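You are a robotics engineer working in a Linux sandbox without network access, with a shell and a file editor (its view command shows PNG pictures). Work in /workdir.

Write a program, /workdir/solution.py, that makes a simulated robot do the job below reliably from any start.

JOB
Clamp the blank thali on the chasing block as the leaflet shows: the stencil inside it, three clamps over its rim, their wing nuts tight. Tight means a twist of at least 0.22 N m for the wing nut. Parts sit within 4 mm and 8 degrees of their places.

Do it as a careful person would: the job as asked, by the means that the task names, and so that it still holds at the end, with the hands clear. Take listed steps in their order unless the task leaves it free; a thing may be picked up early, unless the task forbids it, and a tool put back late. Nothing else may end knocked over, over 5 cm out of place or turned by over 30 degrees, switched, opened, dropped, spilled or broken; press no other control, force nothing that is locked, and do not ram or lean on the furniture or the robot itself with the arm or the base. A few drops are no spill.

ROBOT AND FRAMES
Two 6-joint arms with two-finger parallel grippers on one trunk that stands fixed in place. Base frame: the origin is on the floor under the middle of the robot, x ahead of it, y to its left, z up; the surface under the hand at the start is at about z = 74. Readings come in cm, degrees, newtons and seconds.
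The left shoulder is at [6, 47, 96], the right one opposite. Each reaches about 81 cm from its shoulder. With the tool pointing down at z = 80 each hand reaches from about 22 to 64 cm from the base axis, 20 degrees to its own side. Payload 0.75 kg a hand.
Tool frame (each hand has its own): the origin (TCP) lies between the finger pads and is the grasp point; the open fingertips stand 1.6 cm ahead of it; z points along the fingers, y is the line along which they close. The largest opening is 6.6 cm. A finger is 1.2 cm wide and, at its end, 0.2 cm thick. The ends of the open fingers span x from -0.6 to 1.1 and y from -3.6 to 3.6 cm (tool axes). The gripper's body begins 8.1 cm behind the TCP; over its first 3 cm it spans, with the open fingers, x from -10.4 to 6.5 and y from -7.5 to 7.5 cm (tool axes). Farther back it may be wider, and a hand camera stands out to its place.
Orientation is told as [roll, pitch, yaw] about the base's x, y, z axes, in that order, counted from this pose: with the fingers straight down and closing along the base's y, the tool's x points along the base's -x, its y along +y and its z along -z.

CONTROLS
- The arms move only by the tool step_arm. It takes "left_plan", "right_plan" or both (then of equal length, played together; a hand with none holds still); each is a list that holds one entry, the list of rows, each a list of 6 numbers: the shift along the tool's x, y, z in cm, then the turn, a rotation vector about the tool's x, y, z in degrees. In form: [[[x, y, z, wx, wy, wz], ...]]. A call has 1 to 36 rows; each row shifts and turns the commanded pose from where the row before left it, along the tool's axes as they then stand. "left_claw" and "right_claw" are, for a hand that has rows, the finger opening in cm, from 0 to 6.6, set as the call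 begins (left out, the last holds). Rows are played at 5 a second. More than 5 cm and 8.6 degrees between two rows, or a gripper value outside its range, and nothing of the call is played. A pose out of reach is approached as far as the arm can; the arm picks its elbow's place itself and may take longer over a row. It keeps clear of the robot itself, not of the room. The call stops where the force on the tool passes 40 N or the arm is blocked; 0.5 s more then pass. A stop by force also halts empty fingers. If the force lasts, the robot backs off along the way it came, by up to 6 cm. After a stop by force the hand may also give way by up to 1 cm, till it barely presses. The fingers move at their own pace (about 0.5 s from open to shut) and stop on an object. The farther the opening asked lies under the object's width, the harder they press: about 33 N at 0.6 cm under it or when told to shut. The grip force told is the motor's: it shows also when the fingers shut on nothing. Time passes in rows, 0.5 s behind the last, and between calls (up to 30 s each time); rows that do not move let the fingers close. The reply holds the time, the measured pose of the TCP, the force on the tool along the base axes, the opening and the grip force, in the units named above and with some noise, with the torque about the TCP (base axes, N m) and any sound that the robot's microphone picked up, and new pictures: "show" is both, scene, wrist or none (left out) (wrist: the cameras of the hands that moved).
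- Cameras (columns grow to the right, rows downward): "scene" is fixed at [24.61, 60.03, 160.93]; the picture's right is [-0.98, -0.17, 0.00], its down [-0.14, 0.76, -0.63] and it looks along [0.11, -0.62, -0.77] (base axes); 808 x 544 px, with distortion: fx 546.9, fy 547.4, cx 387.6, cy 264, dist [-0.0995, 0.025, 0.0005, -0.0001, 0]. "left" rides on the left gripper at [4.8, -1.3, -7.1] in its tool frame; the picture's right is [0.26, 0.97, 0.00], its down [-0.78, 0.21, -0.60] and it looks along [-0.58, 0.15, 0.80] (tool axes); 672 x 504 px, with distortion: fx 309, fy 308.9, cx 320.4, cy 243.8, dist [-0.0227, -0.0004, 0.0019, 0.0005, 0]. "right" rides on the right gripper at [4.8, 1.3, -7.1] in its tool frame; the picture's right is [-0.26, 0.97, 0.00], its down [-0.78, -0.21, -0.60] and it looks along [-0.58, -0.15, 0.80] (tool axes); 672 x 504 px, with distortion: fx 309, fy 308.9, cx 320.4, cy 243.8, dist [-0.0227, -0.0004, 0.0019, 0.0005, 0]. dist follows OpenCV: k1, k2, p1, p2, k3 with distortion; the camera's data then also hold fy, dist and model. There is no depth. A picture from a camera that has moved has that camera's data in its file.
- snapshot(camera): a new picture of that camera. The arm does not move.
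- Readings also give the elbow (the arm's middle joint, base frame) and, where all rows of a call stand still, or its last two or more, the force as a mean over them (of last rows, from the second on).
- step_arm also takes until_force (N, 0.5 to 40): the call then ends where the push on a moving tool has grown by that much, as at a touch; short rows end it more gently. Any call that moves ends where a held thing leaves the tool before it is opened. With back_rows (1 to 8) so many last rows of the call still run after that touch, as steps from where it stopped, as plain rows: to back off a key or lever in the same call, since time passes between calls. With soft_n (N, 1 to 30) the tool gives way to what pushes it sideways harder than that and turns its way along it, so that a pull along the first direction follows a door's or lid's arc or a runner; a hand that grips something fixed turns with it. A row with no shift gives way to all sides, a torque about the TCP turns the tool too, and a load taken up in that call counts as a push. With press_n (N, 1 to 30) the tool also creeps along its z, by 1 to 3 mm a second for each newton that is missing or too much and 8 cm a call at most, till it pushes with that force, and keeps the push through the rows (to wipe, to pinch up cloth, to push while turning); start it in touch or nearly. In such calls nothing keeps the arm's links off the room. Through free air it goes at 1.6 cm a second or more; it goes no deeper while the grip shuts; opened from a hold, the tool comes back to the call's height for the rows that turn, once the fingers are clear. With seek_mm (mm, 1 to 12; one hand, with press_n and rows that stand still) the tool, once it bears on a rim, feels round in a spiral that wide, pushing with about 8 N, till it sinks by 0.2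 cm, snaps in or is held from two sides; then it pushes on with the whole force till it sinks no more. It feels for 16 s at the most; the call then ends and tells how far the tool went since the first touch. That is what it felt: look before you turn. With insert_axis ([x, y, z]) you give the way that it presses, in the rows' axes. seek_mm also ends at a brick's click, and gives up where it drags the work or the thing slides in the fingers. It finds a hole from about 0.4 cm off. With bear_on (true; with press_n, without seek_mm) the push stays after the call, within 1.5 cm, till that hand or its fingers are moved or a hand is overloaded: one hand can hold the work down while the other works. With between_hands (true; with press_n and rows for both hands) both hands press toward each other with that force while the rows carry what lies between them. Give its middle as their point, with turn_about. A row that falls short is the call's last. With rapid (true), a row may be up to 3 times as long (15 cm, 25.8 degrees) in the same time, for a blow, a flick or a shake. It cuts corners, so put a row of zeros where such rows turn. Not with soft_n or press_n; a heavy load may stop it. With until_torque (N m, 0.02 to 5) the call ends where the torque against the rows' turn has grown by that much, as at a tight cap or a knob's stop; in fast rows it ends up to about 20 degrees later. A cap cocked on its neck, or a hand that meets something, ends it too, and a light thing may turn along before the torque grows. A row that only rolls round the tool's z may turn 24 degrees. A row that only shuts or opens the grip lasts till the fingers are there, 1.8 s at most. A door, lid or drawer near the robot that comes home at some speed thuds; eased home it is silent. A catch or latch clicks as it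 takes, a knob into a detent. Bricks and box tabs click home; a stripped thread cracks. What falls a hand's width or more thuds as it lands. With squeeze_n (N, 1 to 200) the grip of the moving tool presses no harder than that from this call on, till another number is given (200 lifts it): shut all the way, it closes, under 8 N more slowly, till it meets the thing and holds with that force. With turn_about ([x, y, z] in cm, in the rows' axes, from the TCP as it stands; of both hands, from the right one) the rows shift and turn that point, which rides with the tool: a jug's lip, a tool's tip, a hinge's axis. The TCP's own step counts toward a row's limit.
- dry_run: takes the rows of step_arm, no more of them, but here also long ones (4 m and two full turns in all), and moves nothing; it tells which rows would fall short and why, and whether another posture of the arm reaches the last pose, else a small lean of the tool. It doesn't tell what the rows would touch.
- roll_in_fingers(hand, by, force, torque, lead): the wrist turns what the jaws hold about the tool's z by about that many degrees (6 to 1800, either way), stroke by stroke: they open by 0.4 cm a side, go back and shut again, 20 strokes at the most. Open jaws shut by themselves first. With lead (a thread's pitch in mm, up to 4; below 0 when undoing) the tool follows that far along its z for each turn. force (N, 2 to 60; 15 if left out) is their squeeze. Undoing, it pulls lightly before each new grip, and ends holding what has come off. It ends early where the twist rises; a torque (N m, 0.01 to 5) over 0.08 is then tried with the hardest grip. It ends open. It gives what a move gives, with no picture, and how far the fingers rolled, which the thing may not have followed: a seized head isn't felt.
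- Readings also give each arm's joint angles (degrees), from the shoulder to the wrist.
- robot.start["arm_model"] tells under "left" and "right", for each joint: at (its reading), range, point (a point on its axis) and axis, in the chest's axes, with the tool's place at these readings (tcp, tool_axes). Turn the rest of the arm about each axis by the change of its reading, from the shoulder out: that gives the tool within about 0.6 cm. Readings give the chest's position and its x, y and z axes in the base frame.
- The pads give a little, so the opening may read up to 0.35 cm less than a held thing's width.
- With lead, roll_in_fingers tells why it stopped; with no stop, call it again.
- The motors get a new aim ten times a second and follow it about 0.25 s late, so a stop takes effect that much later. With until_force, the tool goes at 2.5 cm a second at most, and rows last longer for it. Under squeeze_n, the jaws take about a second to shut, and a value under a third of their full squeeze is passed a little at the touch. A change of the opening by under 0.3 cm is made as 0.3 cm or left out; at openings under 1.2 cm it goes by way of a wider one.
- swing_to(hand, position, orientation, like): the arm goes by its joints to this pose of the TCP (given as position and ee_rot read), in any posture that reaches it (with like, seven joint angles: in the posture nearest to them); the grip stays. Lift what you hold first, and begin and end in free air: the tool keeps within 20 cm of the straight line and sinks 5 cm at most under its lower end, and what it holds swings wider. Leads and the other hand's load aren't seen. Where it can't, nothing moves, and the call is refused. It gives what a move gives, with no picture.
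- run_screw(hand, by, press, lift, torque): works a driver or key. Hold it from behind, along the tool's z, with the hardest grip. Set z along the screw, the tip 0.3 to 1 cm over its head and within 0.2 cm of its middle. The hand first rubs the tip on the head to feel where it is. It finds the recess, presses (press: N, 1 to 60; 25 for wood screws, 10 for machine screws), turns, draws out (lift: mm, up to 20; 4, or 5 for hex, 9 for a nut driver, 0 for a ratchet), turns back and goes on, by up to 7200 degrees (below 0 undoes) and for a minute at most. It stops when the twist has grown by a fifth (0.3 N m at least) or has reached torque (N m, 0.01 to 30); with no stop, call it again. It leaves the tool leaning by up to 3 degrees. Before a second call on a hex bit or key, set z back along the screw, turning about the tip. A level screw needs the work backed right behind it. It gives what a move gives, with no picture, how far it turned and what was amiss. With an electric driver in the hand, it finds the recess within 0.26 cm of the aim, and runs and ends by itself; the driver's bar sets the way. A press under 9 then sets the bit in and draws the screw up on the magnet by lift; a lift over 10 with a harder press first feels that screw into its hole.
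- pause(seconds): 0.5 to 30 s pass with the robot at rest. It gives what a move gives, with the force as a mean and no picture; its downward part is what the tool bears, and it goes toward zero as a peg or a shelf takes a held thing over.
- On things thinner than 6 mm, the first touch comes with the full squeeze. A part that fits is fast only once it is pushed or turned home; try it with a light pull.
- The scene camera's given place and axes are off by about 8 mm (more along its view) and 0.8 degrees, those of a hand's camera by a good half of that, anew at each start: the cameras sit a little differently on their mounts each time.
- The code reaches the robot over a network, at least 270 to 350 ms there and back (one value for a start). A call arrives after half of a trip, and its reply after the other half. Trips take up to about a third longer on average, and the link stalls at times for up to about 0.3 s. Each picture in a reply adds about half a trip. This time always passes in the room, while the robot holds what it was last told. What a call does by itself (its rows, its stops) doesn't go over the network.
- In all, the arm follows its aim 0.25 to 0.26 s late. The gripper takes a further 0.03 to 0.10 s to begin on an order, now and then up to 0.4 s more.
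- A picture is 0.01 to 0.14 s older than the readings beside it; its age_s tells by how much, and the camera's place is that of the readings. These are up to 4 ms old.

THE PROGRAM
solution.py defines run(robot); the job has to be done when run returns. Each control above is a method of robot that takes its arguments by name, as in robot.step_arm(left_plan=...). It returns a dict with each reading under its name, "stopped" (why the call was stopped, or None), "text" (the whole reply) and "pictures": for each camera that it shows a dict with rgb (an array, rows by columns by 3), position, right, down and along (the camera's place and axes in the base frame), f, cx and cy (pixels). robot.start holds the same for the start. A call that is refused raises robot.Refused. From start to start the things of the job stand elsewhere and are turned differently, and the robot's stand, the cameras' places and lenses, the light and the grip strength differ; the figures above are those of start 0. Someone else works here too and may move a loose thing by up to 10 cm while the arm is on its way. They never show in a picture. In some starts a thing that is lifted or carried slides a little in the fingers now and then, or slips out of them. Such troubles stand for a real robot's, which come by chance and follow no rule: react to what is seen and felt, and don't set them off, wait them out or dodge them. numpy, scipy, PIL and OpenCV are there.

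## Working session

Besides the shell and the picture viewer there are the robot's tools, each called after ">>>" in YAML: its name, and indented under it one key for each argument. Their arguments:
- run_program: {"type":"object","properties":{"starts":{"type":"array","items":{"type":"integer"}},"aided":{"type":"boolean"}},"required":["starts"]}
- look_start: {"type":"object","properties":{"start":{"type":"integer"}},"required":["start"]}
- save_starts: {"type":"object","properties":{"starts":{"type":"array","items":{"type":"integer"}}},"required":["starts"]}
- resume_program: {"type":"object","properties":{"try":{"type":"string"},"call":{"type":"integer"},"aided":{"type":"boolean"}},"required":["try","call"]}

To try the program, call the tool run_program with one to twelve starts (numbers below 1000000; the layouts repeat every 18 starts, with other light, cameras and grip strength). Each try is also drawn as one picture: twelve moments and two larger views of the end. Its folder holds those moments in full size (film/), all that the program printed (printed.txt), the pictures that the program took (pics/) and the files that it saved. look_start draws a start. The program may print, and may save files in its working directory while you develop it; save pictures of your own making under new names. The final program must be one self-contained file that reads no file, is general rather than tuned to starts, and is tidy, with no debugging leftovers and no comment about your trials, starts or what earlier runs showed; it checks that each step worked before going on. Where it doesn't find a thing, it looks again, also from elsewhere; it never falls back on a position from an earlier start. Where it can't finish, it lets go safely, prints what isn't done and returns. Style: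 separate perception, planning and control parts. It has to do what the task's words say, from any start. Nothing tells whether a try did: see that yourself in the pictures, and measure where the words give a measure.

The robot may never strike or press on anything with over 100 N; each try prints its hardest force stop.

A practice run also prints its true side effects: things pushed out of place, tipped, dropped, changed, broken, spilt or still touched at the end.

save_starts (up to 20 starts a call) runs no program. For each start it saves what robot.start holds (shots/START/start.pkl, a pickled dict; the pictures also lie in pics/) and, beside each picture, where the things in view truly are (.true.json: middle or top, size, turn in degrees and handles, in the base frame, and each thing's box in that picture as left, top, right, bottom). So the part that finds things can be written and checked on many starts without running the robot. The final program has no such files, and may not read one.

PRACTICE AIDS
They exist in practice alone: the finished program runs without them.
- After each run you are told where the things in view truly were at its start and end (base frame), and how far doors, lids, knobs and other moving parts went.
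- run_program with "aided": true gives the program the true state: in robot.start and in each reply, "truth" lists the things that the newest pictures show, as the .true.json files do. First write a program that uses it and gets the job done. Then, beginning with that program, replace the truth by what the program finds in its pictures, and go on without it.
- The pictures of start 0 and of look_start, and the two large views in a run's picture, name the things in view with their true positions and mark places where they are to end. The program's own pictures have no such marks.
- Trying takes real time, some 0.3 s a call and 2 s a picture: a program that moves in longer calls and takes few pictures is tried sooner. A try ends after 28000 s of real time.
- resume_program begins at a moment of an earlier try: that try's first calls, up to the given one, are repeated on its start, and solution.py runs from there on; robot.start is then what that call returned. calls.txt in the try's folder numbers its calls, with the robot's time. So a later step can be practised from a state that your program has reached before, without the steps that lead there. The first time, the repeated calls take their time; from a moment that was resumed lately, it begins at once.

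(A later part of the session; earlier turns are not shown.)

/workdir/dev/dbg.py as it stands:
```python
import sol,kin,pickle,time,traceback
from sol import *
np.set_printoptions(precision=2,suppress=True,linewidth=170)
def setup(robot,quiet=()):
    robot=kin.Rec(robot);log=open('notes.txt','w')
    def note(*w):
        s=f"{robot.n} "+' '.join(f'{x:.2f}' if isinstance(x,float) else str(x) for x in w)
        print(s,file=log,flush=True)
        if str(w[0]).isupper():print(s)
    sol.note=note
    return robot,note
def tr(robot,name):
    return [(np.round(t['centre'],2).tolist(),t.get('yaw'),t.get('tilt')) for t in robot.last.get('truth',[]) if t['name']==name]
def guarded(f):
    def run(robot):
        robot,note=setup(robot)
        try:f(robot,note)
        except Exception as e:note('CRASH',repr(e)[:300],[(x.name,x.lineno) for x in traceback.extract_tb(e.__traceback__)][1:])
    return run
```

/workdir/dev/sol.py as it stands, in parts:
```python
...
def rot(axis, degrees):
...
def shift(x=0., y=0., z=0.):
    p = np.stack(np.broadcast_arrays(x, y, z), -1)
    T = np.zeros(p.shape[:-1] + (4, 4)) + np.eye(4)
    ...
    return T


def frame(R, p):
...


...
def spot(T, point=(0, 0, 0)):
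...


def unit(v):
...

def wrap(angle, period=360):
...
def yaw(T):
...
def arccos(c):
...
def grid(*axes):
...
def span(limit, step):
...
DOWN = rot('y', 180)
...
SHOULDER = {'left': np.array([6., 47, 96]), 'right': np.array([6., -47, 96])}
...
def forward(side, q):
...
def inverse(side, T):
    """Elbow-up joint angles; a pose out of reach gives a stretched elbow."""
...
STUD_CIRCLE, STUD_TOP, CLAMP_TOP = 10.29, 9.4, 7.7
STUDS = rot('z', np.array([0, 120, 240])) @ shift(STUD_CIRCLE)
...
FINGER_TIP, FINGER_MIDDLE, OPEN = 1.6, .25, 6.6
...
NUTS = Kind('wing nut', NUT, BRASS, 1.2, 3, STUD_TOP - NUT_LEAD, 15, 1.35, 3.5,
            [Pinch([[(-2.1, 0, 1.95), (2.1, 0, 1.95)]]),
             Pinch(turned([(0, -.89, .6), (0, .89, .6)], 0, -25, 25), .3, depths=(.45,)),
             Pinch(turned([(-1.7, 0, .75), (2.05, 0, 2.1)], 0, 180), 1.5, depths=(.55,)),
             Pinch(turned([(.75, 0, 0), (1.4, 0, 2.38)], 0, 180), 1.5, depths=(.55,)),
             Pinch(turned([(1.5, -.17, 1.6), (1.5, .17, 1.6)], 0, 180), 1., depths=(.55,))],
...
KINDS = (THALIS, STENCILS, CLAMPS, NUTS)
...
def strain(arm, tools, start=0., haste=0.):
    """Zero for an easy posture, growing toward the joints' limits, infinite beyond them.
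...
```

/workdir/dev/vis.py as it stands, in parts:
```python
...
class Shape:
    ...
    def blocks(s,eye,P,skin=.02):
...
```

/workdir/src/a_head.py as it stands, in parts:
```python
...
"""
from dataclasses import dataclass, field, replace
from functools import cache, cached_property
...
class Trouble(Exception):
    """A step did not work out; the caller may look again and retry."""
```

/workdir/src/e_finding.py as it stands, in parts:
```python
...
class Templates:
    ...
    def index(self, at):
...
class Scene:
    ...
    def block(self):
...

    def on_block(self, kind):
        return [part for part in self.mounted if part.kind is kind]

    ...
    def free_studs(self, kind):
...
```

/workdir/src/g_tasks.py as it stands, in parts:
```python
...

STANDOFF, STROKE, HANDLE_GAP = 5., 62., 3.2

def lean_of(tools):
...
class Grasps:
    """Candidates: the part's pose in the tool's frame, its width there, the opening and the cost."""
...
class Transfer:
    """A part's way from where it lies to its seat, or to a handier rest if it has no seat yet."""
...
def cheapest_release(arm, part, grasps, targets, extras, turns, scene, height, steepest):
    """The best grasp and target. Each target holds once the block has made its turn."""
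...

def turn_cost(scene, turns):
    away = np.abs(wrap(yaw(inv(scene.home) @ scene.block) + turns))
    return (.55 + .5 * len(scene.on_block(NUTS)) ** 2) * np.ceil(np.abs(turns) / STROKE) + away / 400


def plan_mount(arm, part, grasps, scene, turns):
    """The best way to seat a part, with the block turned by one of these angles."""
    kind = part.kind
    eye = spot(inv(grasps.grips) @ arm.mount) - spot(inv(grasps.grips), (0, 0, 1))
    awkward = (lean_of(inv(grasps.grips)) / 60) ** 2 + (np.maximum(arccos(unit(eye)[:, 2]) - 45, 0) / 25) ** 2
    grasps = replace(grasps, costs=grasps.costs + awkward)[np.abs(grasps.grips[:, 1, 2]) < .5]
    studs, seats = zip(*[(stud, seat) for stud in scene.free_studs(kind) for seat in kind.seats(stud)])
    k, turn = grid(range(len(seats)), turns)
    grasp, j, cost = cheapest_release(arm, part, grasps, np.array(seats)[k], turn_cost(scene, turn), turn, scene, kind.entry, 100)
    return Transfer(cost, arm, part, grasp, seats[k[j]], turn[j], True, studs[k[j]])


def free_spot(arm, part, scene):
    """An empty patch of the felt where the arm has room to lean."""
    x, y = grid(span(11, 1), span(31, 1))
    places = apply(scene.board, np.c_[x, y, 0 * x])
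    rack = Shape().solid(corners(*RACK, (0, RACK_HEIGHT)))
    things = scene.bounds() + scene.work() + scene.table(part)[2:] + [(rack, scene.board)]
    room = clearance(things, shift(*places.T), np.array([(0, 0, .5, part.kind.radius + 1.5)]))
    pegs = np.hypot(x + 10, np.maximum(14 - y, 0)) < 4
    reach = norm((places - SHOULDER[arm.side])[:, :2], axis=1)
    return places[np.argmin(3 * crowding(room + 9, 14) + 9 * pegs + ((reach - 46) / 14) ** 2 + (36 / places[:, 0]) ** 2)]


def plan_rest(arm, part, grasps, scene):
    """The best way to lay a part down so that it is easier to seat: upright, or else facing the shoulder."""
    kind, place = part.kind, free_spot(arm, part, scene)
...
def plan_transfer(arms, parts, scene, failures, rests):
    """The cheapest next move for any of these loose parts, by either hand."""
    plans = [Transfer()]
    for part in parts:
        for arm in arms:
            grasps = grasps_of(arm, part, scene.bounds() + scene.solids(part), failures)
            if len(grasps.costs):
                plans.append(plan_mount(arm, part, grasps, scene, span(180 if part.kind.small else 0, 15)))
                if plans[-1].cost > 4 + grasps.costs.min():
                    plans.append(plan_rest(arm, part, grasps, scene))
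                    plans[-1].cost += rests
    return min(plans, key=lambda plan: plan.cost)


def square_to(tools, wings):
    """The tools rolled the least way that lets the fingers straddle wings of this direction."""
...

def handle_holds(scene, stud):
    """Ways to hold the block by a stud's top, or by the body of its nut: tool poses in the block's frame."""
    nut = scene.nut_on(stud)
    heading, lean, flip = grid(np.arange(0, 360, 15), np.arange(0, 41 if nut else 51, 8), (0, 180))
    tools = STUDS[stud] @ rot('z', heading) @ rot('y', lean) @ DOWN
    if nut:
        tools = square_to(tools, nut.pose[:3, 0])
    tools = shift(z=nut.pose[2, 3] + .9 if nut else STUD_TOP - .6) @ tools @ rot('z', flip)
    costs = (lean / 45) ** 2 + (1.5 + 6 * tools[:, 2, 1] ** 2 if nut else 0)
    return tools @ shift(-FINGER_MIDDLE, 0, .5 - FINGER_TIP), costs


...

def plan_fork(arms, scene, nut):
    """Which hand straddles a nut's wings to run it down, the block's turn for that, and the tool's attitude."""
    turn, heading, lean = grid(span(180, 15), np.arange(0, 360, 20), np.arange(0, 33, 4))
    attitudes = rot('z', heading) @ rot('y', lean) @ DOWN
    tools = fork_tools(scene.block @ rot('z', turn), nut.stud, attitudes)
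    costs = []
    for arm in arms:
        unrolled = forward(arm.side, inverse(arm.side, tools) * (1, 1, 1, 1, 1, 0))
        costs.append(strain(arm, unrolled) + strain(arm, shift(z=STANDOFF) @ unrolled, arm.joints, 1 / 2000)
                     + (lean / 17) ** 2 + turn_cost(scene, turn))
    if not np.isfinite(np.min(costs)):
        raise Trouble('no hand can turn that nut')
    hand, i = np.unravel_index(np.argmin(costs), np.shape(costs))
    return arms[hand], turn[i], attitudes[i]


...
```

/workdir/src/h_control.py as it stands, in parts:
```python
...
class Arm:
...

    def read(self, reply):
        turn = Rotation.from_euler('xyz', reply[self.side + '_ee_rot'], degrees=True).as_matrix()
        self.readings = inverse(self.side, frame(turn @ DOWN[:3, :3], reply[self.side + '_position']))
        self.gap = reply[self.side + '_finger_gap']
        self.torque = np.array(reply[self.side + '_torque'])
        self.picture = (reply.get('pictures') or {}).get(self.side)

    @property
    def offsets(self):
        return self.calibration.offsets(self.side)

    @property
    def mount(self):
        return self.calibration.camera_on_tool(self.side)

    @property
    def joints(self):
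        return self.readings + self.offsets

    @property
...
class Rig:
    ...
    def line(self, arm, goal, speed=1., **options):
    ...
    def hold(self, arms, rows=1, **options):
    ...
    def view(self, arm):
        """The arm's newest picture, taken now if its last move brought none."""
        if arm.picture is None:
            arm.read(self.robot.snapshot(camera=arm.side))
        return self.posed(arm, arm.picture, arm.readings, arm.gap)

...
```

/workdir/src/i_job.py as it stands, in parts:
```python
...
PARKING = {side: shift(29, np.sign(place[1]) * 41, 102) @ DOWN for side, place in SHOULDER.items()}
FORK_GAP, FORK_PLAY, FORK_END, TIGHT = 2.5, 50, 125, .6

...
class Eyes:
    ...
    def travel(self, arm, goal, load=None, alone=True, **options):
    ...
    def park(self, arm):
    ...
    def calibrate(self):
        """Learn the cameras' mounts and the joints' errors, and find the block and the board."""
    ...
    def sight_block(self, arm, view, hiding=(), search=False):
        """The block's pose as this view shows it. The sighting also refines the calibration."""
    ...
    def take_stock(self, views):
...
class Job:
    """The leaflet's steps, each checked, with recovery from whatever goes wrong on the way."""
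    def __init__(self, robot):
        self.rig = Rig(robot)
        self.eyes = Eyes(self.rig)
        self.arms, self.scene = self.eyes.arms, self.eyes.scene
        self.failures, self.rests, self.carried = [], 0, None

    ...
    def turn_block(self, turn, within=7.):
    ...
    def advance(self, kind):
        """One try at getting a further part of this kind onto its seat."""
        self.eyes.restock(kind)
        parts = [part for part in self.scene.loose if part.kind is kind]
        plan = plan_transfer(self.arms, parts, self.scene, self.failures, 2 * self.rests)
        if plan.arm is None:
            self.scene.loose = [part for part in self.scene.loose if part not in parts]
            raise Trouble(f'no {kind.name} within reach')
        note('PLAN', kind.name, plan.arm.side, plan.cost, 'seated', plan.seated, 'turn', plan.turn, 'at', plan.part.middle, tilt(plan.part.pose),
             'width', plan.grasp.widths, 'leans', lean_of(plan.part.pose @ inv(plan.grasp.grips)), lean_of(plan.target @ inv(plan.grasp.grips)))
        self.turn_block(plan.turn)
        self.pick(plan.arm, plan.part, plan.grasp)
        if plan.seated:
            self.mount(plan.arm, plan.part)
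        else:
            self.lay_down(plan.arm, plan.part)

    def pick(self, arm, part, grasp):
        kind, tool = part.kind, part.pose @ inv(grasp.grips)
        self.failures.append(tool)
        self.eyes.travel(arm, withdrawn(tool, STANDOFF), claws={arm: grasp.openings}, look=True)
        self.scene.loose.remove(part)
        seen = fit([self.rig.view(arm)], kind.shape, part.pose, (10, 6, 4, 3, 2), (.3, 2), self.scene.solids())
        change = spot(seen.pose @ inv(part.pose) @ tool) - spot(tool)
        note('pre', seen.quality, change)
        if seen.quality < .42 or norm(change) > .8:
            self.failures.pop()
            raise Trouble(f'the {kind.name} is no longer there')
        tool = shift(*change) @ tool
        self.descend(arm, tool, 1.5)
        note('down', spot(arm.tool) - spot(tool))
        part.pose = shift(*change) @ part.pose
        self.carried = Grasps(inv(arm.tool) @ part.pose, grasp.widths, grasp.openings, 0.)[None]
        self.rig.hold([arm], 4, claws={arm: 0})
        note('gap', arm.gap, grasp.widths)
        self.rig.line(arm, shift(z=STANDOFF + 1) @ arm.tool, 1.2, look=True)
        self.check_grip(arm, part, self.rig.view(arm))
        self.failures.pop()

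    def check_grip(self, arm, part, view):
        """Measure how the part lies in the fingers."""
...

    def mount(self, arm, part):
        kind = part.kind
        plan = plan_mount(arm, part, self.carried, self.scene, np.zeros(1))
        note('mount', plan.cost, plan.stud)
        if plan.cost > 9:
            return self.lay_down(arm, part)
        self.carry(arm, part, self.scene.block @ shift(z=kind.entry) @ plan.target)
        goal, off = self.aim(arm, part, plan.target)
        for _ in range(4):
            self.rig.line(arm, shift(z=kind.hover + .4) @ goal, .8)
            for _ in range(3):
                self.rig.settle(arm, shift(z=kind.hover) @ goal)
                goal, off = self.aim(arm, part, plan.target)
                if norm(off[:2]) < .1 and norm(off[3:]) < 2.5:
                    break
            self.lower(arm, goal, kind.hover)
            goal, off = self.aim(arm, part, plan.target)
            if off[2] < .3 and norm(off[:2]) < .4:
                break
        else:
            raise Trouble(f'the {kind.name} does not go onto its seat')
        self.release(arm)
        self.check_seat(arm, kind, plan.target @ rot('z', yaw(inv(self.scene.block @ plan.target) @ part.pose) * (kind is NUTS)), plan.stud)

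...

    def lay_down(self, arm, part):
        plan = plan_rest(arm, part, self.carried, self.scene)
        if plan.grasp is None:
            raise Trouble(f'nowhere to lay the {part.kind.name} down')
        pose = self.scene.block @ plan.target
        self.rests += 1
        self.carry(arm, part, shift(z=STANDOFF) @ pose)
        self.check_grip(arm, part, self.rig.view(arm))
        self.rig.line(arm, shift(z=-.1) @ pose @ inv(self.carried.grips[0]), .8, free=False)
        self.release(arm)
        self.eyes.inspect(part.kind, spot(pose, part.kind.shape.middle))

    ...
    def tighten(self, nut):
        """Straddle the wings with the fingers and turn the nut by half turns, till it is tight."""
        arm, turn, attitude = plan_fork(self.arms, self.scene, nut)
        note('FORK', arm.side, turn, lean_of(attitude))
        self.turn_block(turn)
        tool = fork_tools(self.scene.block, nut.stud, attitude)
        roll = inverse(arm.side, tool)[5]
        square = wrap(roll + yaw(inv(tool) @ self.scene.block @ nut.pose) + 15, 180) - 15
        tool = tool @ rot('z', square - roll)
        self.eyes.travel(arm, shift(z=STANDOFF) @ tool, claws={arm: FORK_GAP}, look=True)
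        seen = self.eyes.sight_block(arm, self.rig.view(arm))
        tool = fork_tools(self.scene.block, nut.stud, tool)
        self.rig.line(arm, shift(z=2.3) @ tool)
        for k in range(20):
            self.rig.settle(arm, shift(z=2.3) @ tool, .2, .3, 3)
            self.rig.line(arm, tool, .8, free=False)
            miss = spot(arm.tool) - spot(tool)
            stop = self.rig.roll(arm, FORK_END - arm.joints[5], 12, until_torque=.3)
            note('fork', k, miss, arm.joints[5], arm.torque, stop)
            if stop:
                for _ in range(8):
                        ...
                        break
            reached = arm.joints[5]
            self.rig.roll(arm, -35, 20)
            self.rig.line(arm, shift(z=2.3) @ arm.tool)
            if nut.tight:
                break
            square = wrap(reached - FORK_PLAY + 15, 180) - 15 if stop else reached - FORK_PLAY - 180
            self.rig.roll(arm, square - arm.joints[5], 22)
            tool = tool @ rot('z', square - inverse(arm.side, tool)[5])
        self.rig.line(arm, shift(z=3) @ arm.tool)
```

```bash
cd /workdir && python3 - <<'EOF'
p='src/h_control.py';s=open(p).read()
s=s.replace("            arm.read(self.robot.snapshot(camera=arm.side))","            self.hold([arm], look=True)")
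open(p,'w').write(s)

p='src/g_tasks.py';s=open(p).read()
i=s.index("def turn_cost");j=s.index("def free_spot")
s=s[:i]+'''def turn_cost(scene, turns):
    """Turning gets dearer as nuts take the bare studs away."""
    away = np.abs(wrap(scene.turned + turns))
    return (.4 + np.abs(turns) / 200 + 2 * len(scene.on_block(NUTS)) ** 2) * (turns != 0) + away / 400


def seat_choices(arms, scene, kind):
    """The studs, turns of the block and their costs for the next part. The first nut goes on the stud
    that is hardest to reach, while the other two can still serve as handles."""
    studs = scene.free_studs(kind)
    if kind is not NUTS:
        studs, turns = grid(studs, span(180 if kind.small else 0, 15))
        return studs, turns, turn_cost(scene, turns)
    stud = max(studs, key=lambda k: min(norm(spot(scene.home @ STUDS[k]) - place) for place in SHOULDER.values()))
    turns = np.r_[0, span(HANDLE_RANGE, 12) - scene.turned]
    costs = np.min([fork_costs(arm, scene.block @ rot('z', turns), stud).min(1) for arm in arms], 0)
    return np.full(len(turns), stud), turns, turn_cost(scene, turns) + costs


def plan_mount(arm, part, grasps, scene, studs, turns, extras):
    """The best way to seat a part, on one of these studs with the block turned so far."""
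    kind = part.kind
    eye = spot(inv(grasps.grips) @ arm.mount) - spot(inv(grasps.grips), (0, 0, 1))
    awkward = (lean_of(inv(grasps.grips)) / 60) ** 2 + (np.maximum(arccos(unit(eye)[:, 2]) - 45, 0) / 25) ** 2
    grasps = replace(grasps, costs=grasps.costs + awkward)[np.abs(grasps.grips[:, 1, 2]) < .5]
    k, seats = map(np.array, zip(*[(k, seat) for k, stud in enumerate(studs) for seat in kind.seats(stud)]))
    grasp, j, cost = cheapest_release(arm, part, grasps, seats, extras[k], turns[k], scene, kind.entry, 100)
    return Transfer(cost, arm, part, grasp, seats[j], turns[k[j]], True, studs[k[j]])


'''+s[j:]
s=s.replace("""    plans = [Transfer()]
    for part in parts:""","""    plans = [Transfer()]
    for part in parts:
        studs, turns, extras = seat_choices(arms, scene, part.kind)""")
s=s.replace("plan_mount(arm, part, grasps, scene, span(180 if part.kind.small else 0, 15))","plan_mount(arm, part, grasps, scene, studs, turns, extras - extras.min())")
s=s.replace("STANDOFF, STROKE, HANDLE_GAP = 5., 62., 3.2","STANDOFF, HANDLE_GAP, HANDLE_RANGE = 5., 3.2, 72")
i=s.index("def plan_fork")
s=s[:i]+'''FORK_LEANS, FORK_HEADINGS = grid(np.arange(0, 37, 3), np.arange(0, 360, 20))
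FORK_ATTITUDES = rot('z', FORK_HEADINGS) @ rot('y', FORK_LEANS) @ DOWN


def fork_tools(block, stud, attitude):
    """The tool's pose with the fingers on both sides of a nut's wings."""
    return frame(np.eye(3), spot(block @ STUDS[stud], (0, 0, CLAMP_TOP + 1.7))) @ attitude @ shift(z=.75 - FINGER_TIP)


def fork_costs(arm, blocks, stud):
    """The cost of turning a nut, for each pose of the block and each attitude of the tool."""
    tools = fork_tools(blocks[:, None], stud, FORK_ATTITUDES)
    tools = forward(arm.side, inverse(arm.side, tools) * (1, 1, 1, 1, 1, 0))
    return strain(arm, tools) + strain(arm, shift(z=STANDOFF) @ tools) + (FORK_LEANS / 18) ** 2


def plan_fork(arms, scene, nut):
    """Which hand runs a nut down, the block's turn for that, and the tool's attitude."""
    turns = np.r_[0, span(HANDLE_RANGE, 12) - scene.turned]
    costs = np.array([fork_costs(arm, scene.block @ rot('z', turns), nut.stud) for arm in arms])
    costs += 2 * turn_cost(scene, turns)[:, None]
    if not np.isfinite(costs.min()):
        raise Trouble('no hand can turn that nut')
    hand, i, k = np.unravel_index(costs.argmin(), costs.shape)
    return arms[hand], turns[i], FORK_ATTITUDES[k]
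'''
open(p,'w').write(s)

p='src/e_finding.py';s=open(p).read()
s=s.replace('''    def on_block(''','''    @property
    def turned(self):
        return yaw(inv(self.home) @ self.block)

    def on_block(''')
open(p,'w').write(s)

p='src/i_job.py';s=open(p).read()
s=s.replace("self.failures, self.rests, self.carried = [], 0, None","""self.failures, self.rests, self.carried, self.holder = [], 0, None, None

    def work(self):
        \"\"\"Take the steps in their order; after trouble, get clear and go on from the state that is found.\"\"\"
        for _ in range(ATTEMPTS):
            try:
                while self.step():
                    pass
                return
            except Trouble as trouble:
                note('TROUBLE', trouble)
                self.recover()

    def step(self):
        scene = self.scene
        slack = [nut for nut in scene.on_block(NUTS) if not nut.tight]
        due = [kind for kind in KINDS if scene.free_studs(kind)]
        if scene.board is None:
            self.eyes.take_stock(self.eyes.calibrate())
        elif slack:
            self.tighten(slack[0])
            self.turn_block(-scene.turned)
        elif due:
            self.advance(due[0])
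        elif abs(scene.turned) > 12:
            self.turn_block(-scene.turned)
        else:
            return False
        return True

    def recover(self):
        \"\"\"Lift the hands clear, and lay down what one of them still holds.\"\"\"
        with suppress(Trouble):
            for arm in self.arms:
                holding = self.carried and self.holder[0] is arm and arm.gap > .5 * self.carried.widths[0]
                if not holding:
                    self.rig.hold([arm], 3, claws={arm: arm.gap + 1.3}, squeeze_n=200)
                rise = np.clip(self.scene.block[2, 3] + 14 - spot(arm.tool)[2], 0, STANDOFF)
                if rise > 0:
                    self.rig.line(arm, shift(z=rise) @ arm.tool)
                if holding:
                    self.lay_down(*self.holder, check=False)
        if self.carried and self.holder[0].gap > .5 * self.carried.widths[0]:
            note('STUCK')
        self.carried = None""")
s=s.replace("""        self.carried = Grasps(inv(arm.tool) @ part.pose, grasp.widths, grasp.openings, 0.)[None]
""","""        self.carried, self.holder = Grasps(inv(arm.tool) @ part.pose, grasp.widths, grasp.openings, 0.)[None], (arm, part)
""")
s=s.replace("self.mount(plan.arm, plan.part)","self.mount(plan.arm, plan.part, plan.stud)").replace("def mount(self, arm, part):","def mount(self, arm, part, stud):")
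s=s.replace("plan_mount(arm, part, self.carried, self.scene, np.zeros(1))","plan_mount(arm, part, self.carried, self.scene, [stud], np.zeros(1), np.zeros(1))")
s=s.replace("def lay_down(self, arm, part):","def lay_down(self, arm, part, check=True):").replace("""        self.check_grip(arm, part, self.rig.view(arm))
        self.rig.line(arm, shift(z=-.1)""","""        if check:
            self.check_grip(arm, part, self.rig.view(arm))
        self.rig.line(arm, shift(z=-.1)""")
s=s.replace("FORK_GAP, FORK_PLAY","ATTEMPTS = 8\nFORK_GAP, FORK_PLAY")
i=s.index("        tool = fork_tools(self.scene.block, nut.stud, attitude)");j=s.index("        self.rig.line(arm, shift(z=2.3) @ tool)")
s=s[:i]+'''        tool = square_to(fork_tools(self.scene.block, nut.stud, attitude), (self.scene.block @ nut.pose)[:3, 0])
        tool = rolled_to(arm, tool, wrap(inverse(arm.side, tool)[5] + 15, 180) - 15)
        self.eyes.travel(arm, shift(z=STANDOFF) @ tool, claws={arm: FORK_GAP}, look=True)
        self.eyes.sight_block(arm, self.rig.view(arm))
        tool = fork_tools(self.scene.block, nut.stud, frame(tool[:3, :3], (0, 0, 0)))
'''+s[j:]
s=s.replace("tool = tool @ rot('z', square - inverse(arm.side, tool)[5])","tool = rolled_to(arm, tool, square)")
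s=s.replace("        self.rig.line(arm, shift(z=3) @ arm.tool)\n","        self.rig.line(arm, shift(z=3) @ arm.tool)\n        if not nut.tight:\n            raise Trouble('the nut does not get tight')\n")
open(p,'w').write(s)
p='src/g_tasks.py';s=open(p).read()
s=s.replace('''def handle_holds''','''def rolled_to(arm, tool, angle):
    return tool @ rot('z', angle - inverse(arm.side, tool)[5])


def handle_holds''');open(p,'w').write(s)
p='src/a_head.py';s=open(p).read()
s=s.replace("from dataclasses","from contextlib import suppress\nfrom dataclasses");open(p,'w').write(s)
EOF
cat > dev/x3.py <<'EOF'
from dbg import *
@guarded
def run(robot,note):
    job=Job(robot);job.work()
    for a in job.arms:job.eyes.park(a)
    note('END',len(job.scene.mounted),time.process_time())
EOF
python3 build.py dev/x3.py
```

```text
(no output)
```

>>> run_program:
  starts: [5]
  aided: true

```text
start 5: the program ran to its end; ended at 699 s after 267 calls; force stops 0; side effects: cb tray on the floor; picture: runs/020_start5/film.png
truly, at the start (base frame, cm): chasing block middle [51.0, -3.8, 79.9], turned -92.0 degrees; blank brass thali middle [59.1, 26.0, 76.2], turned -94.0 degrees; leaf stencil middle [59.5, -36.8, 76.9], turned -95.0 degrees; step clamp middle [44.0, -20.4, 75.8], turned -82.0 degrees; step clamp middle [33.9, -28.8, 75.2], turned -65.0 degrees; step clamp middle [38.2, -40.4, 75.1], turned -164.0 degrees; wing nut middle [43.0, 14.8, 76.0], turned 113.0 degrees; wing nut middle [42.6, 24.1, 76.0], turned -19.0 degrees; wing nut middle [37.2, 14.9, 75.9], turned -94.0 degrees; chasing set board middle [50.5, -3.7, 76.2], turned -92.0 degrees
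truly, at the end (base frame, cm): chasing block middle [51.0, -3.7, 79.9], turned -92.0 degrees; leaf stencil middle [59.5, -36.8, 76.9], turned -95.0 degrees; step clamp middle [44.0, -20.4, 75.8], turned -82.0 degrees; step clamp middle [33.9, -28.8, 75.2], turned -66.0 degrees; step clamp middle [38.2, -40.4, 75.1], turned -164.0 degrees; wing nut middle [43.0, 14.8, 76.0], turned 113.0 degrees; wing nut middle [42.6, 24.1, 76.0], turned -19.0 degrees; wing nut middle [37.2, 14.9, 75.9], turned -94.0 degrees
53 PLAN thali left 0.45 seated True turn 0 at [58.86 26.21 76.08] 0.13 width 0.20 leans 24.09 24.00
54 TROUBLE the thali is no longer there
66 PLAN thali left 0.45 seated True turn 0 at [58.95 26.2  76.28] 0.53 width 0.20 leans 23.84 23.48
93 SEAT thali 0.58 [ 0.01  0.03  0.17  1.14 -1.13  0.  ]
93 TROUBLE the thali sits askew
95 PLAN thali right 0.01 seated True turn 0 at [50.88 -3.44 81.32] 1.76 width 0.20 leans 2.88 1.84
184 TROUBLE the thali does not go onto its seat
186 STUCK
200 TROUBLE no thali within reach
216 TROUBLE no thali within reach
232 TROUBLE no thali within reach
248 TROUBLE no thali within reach
264 TROUBLE no thali within reach
267 END 0 50.32
```

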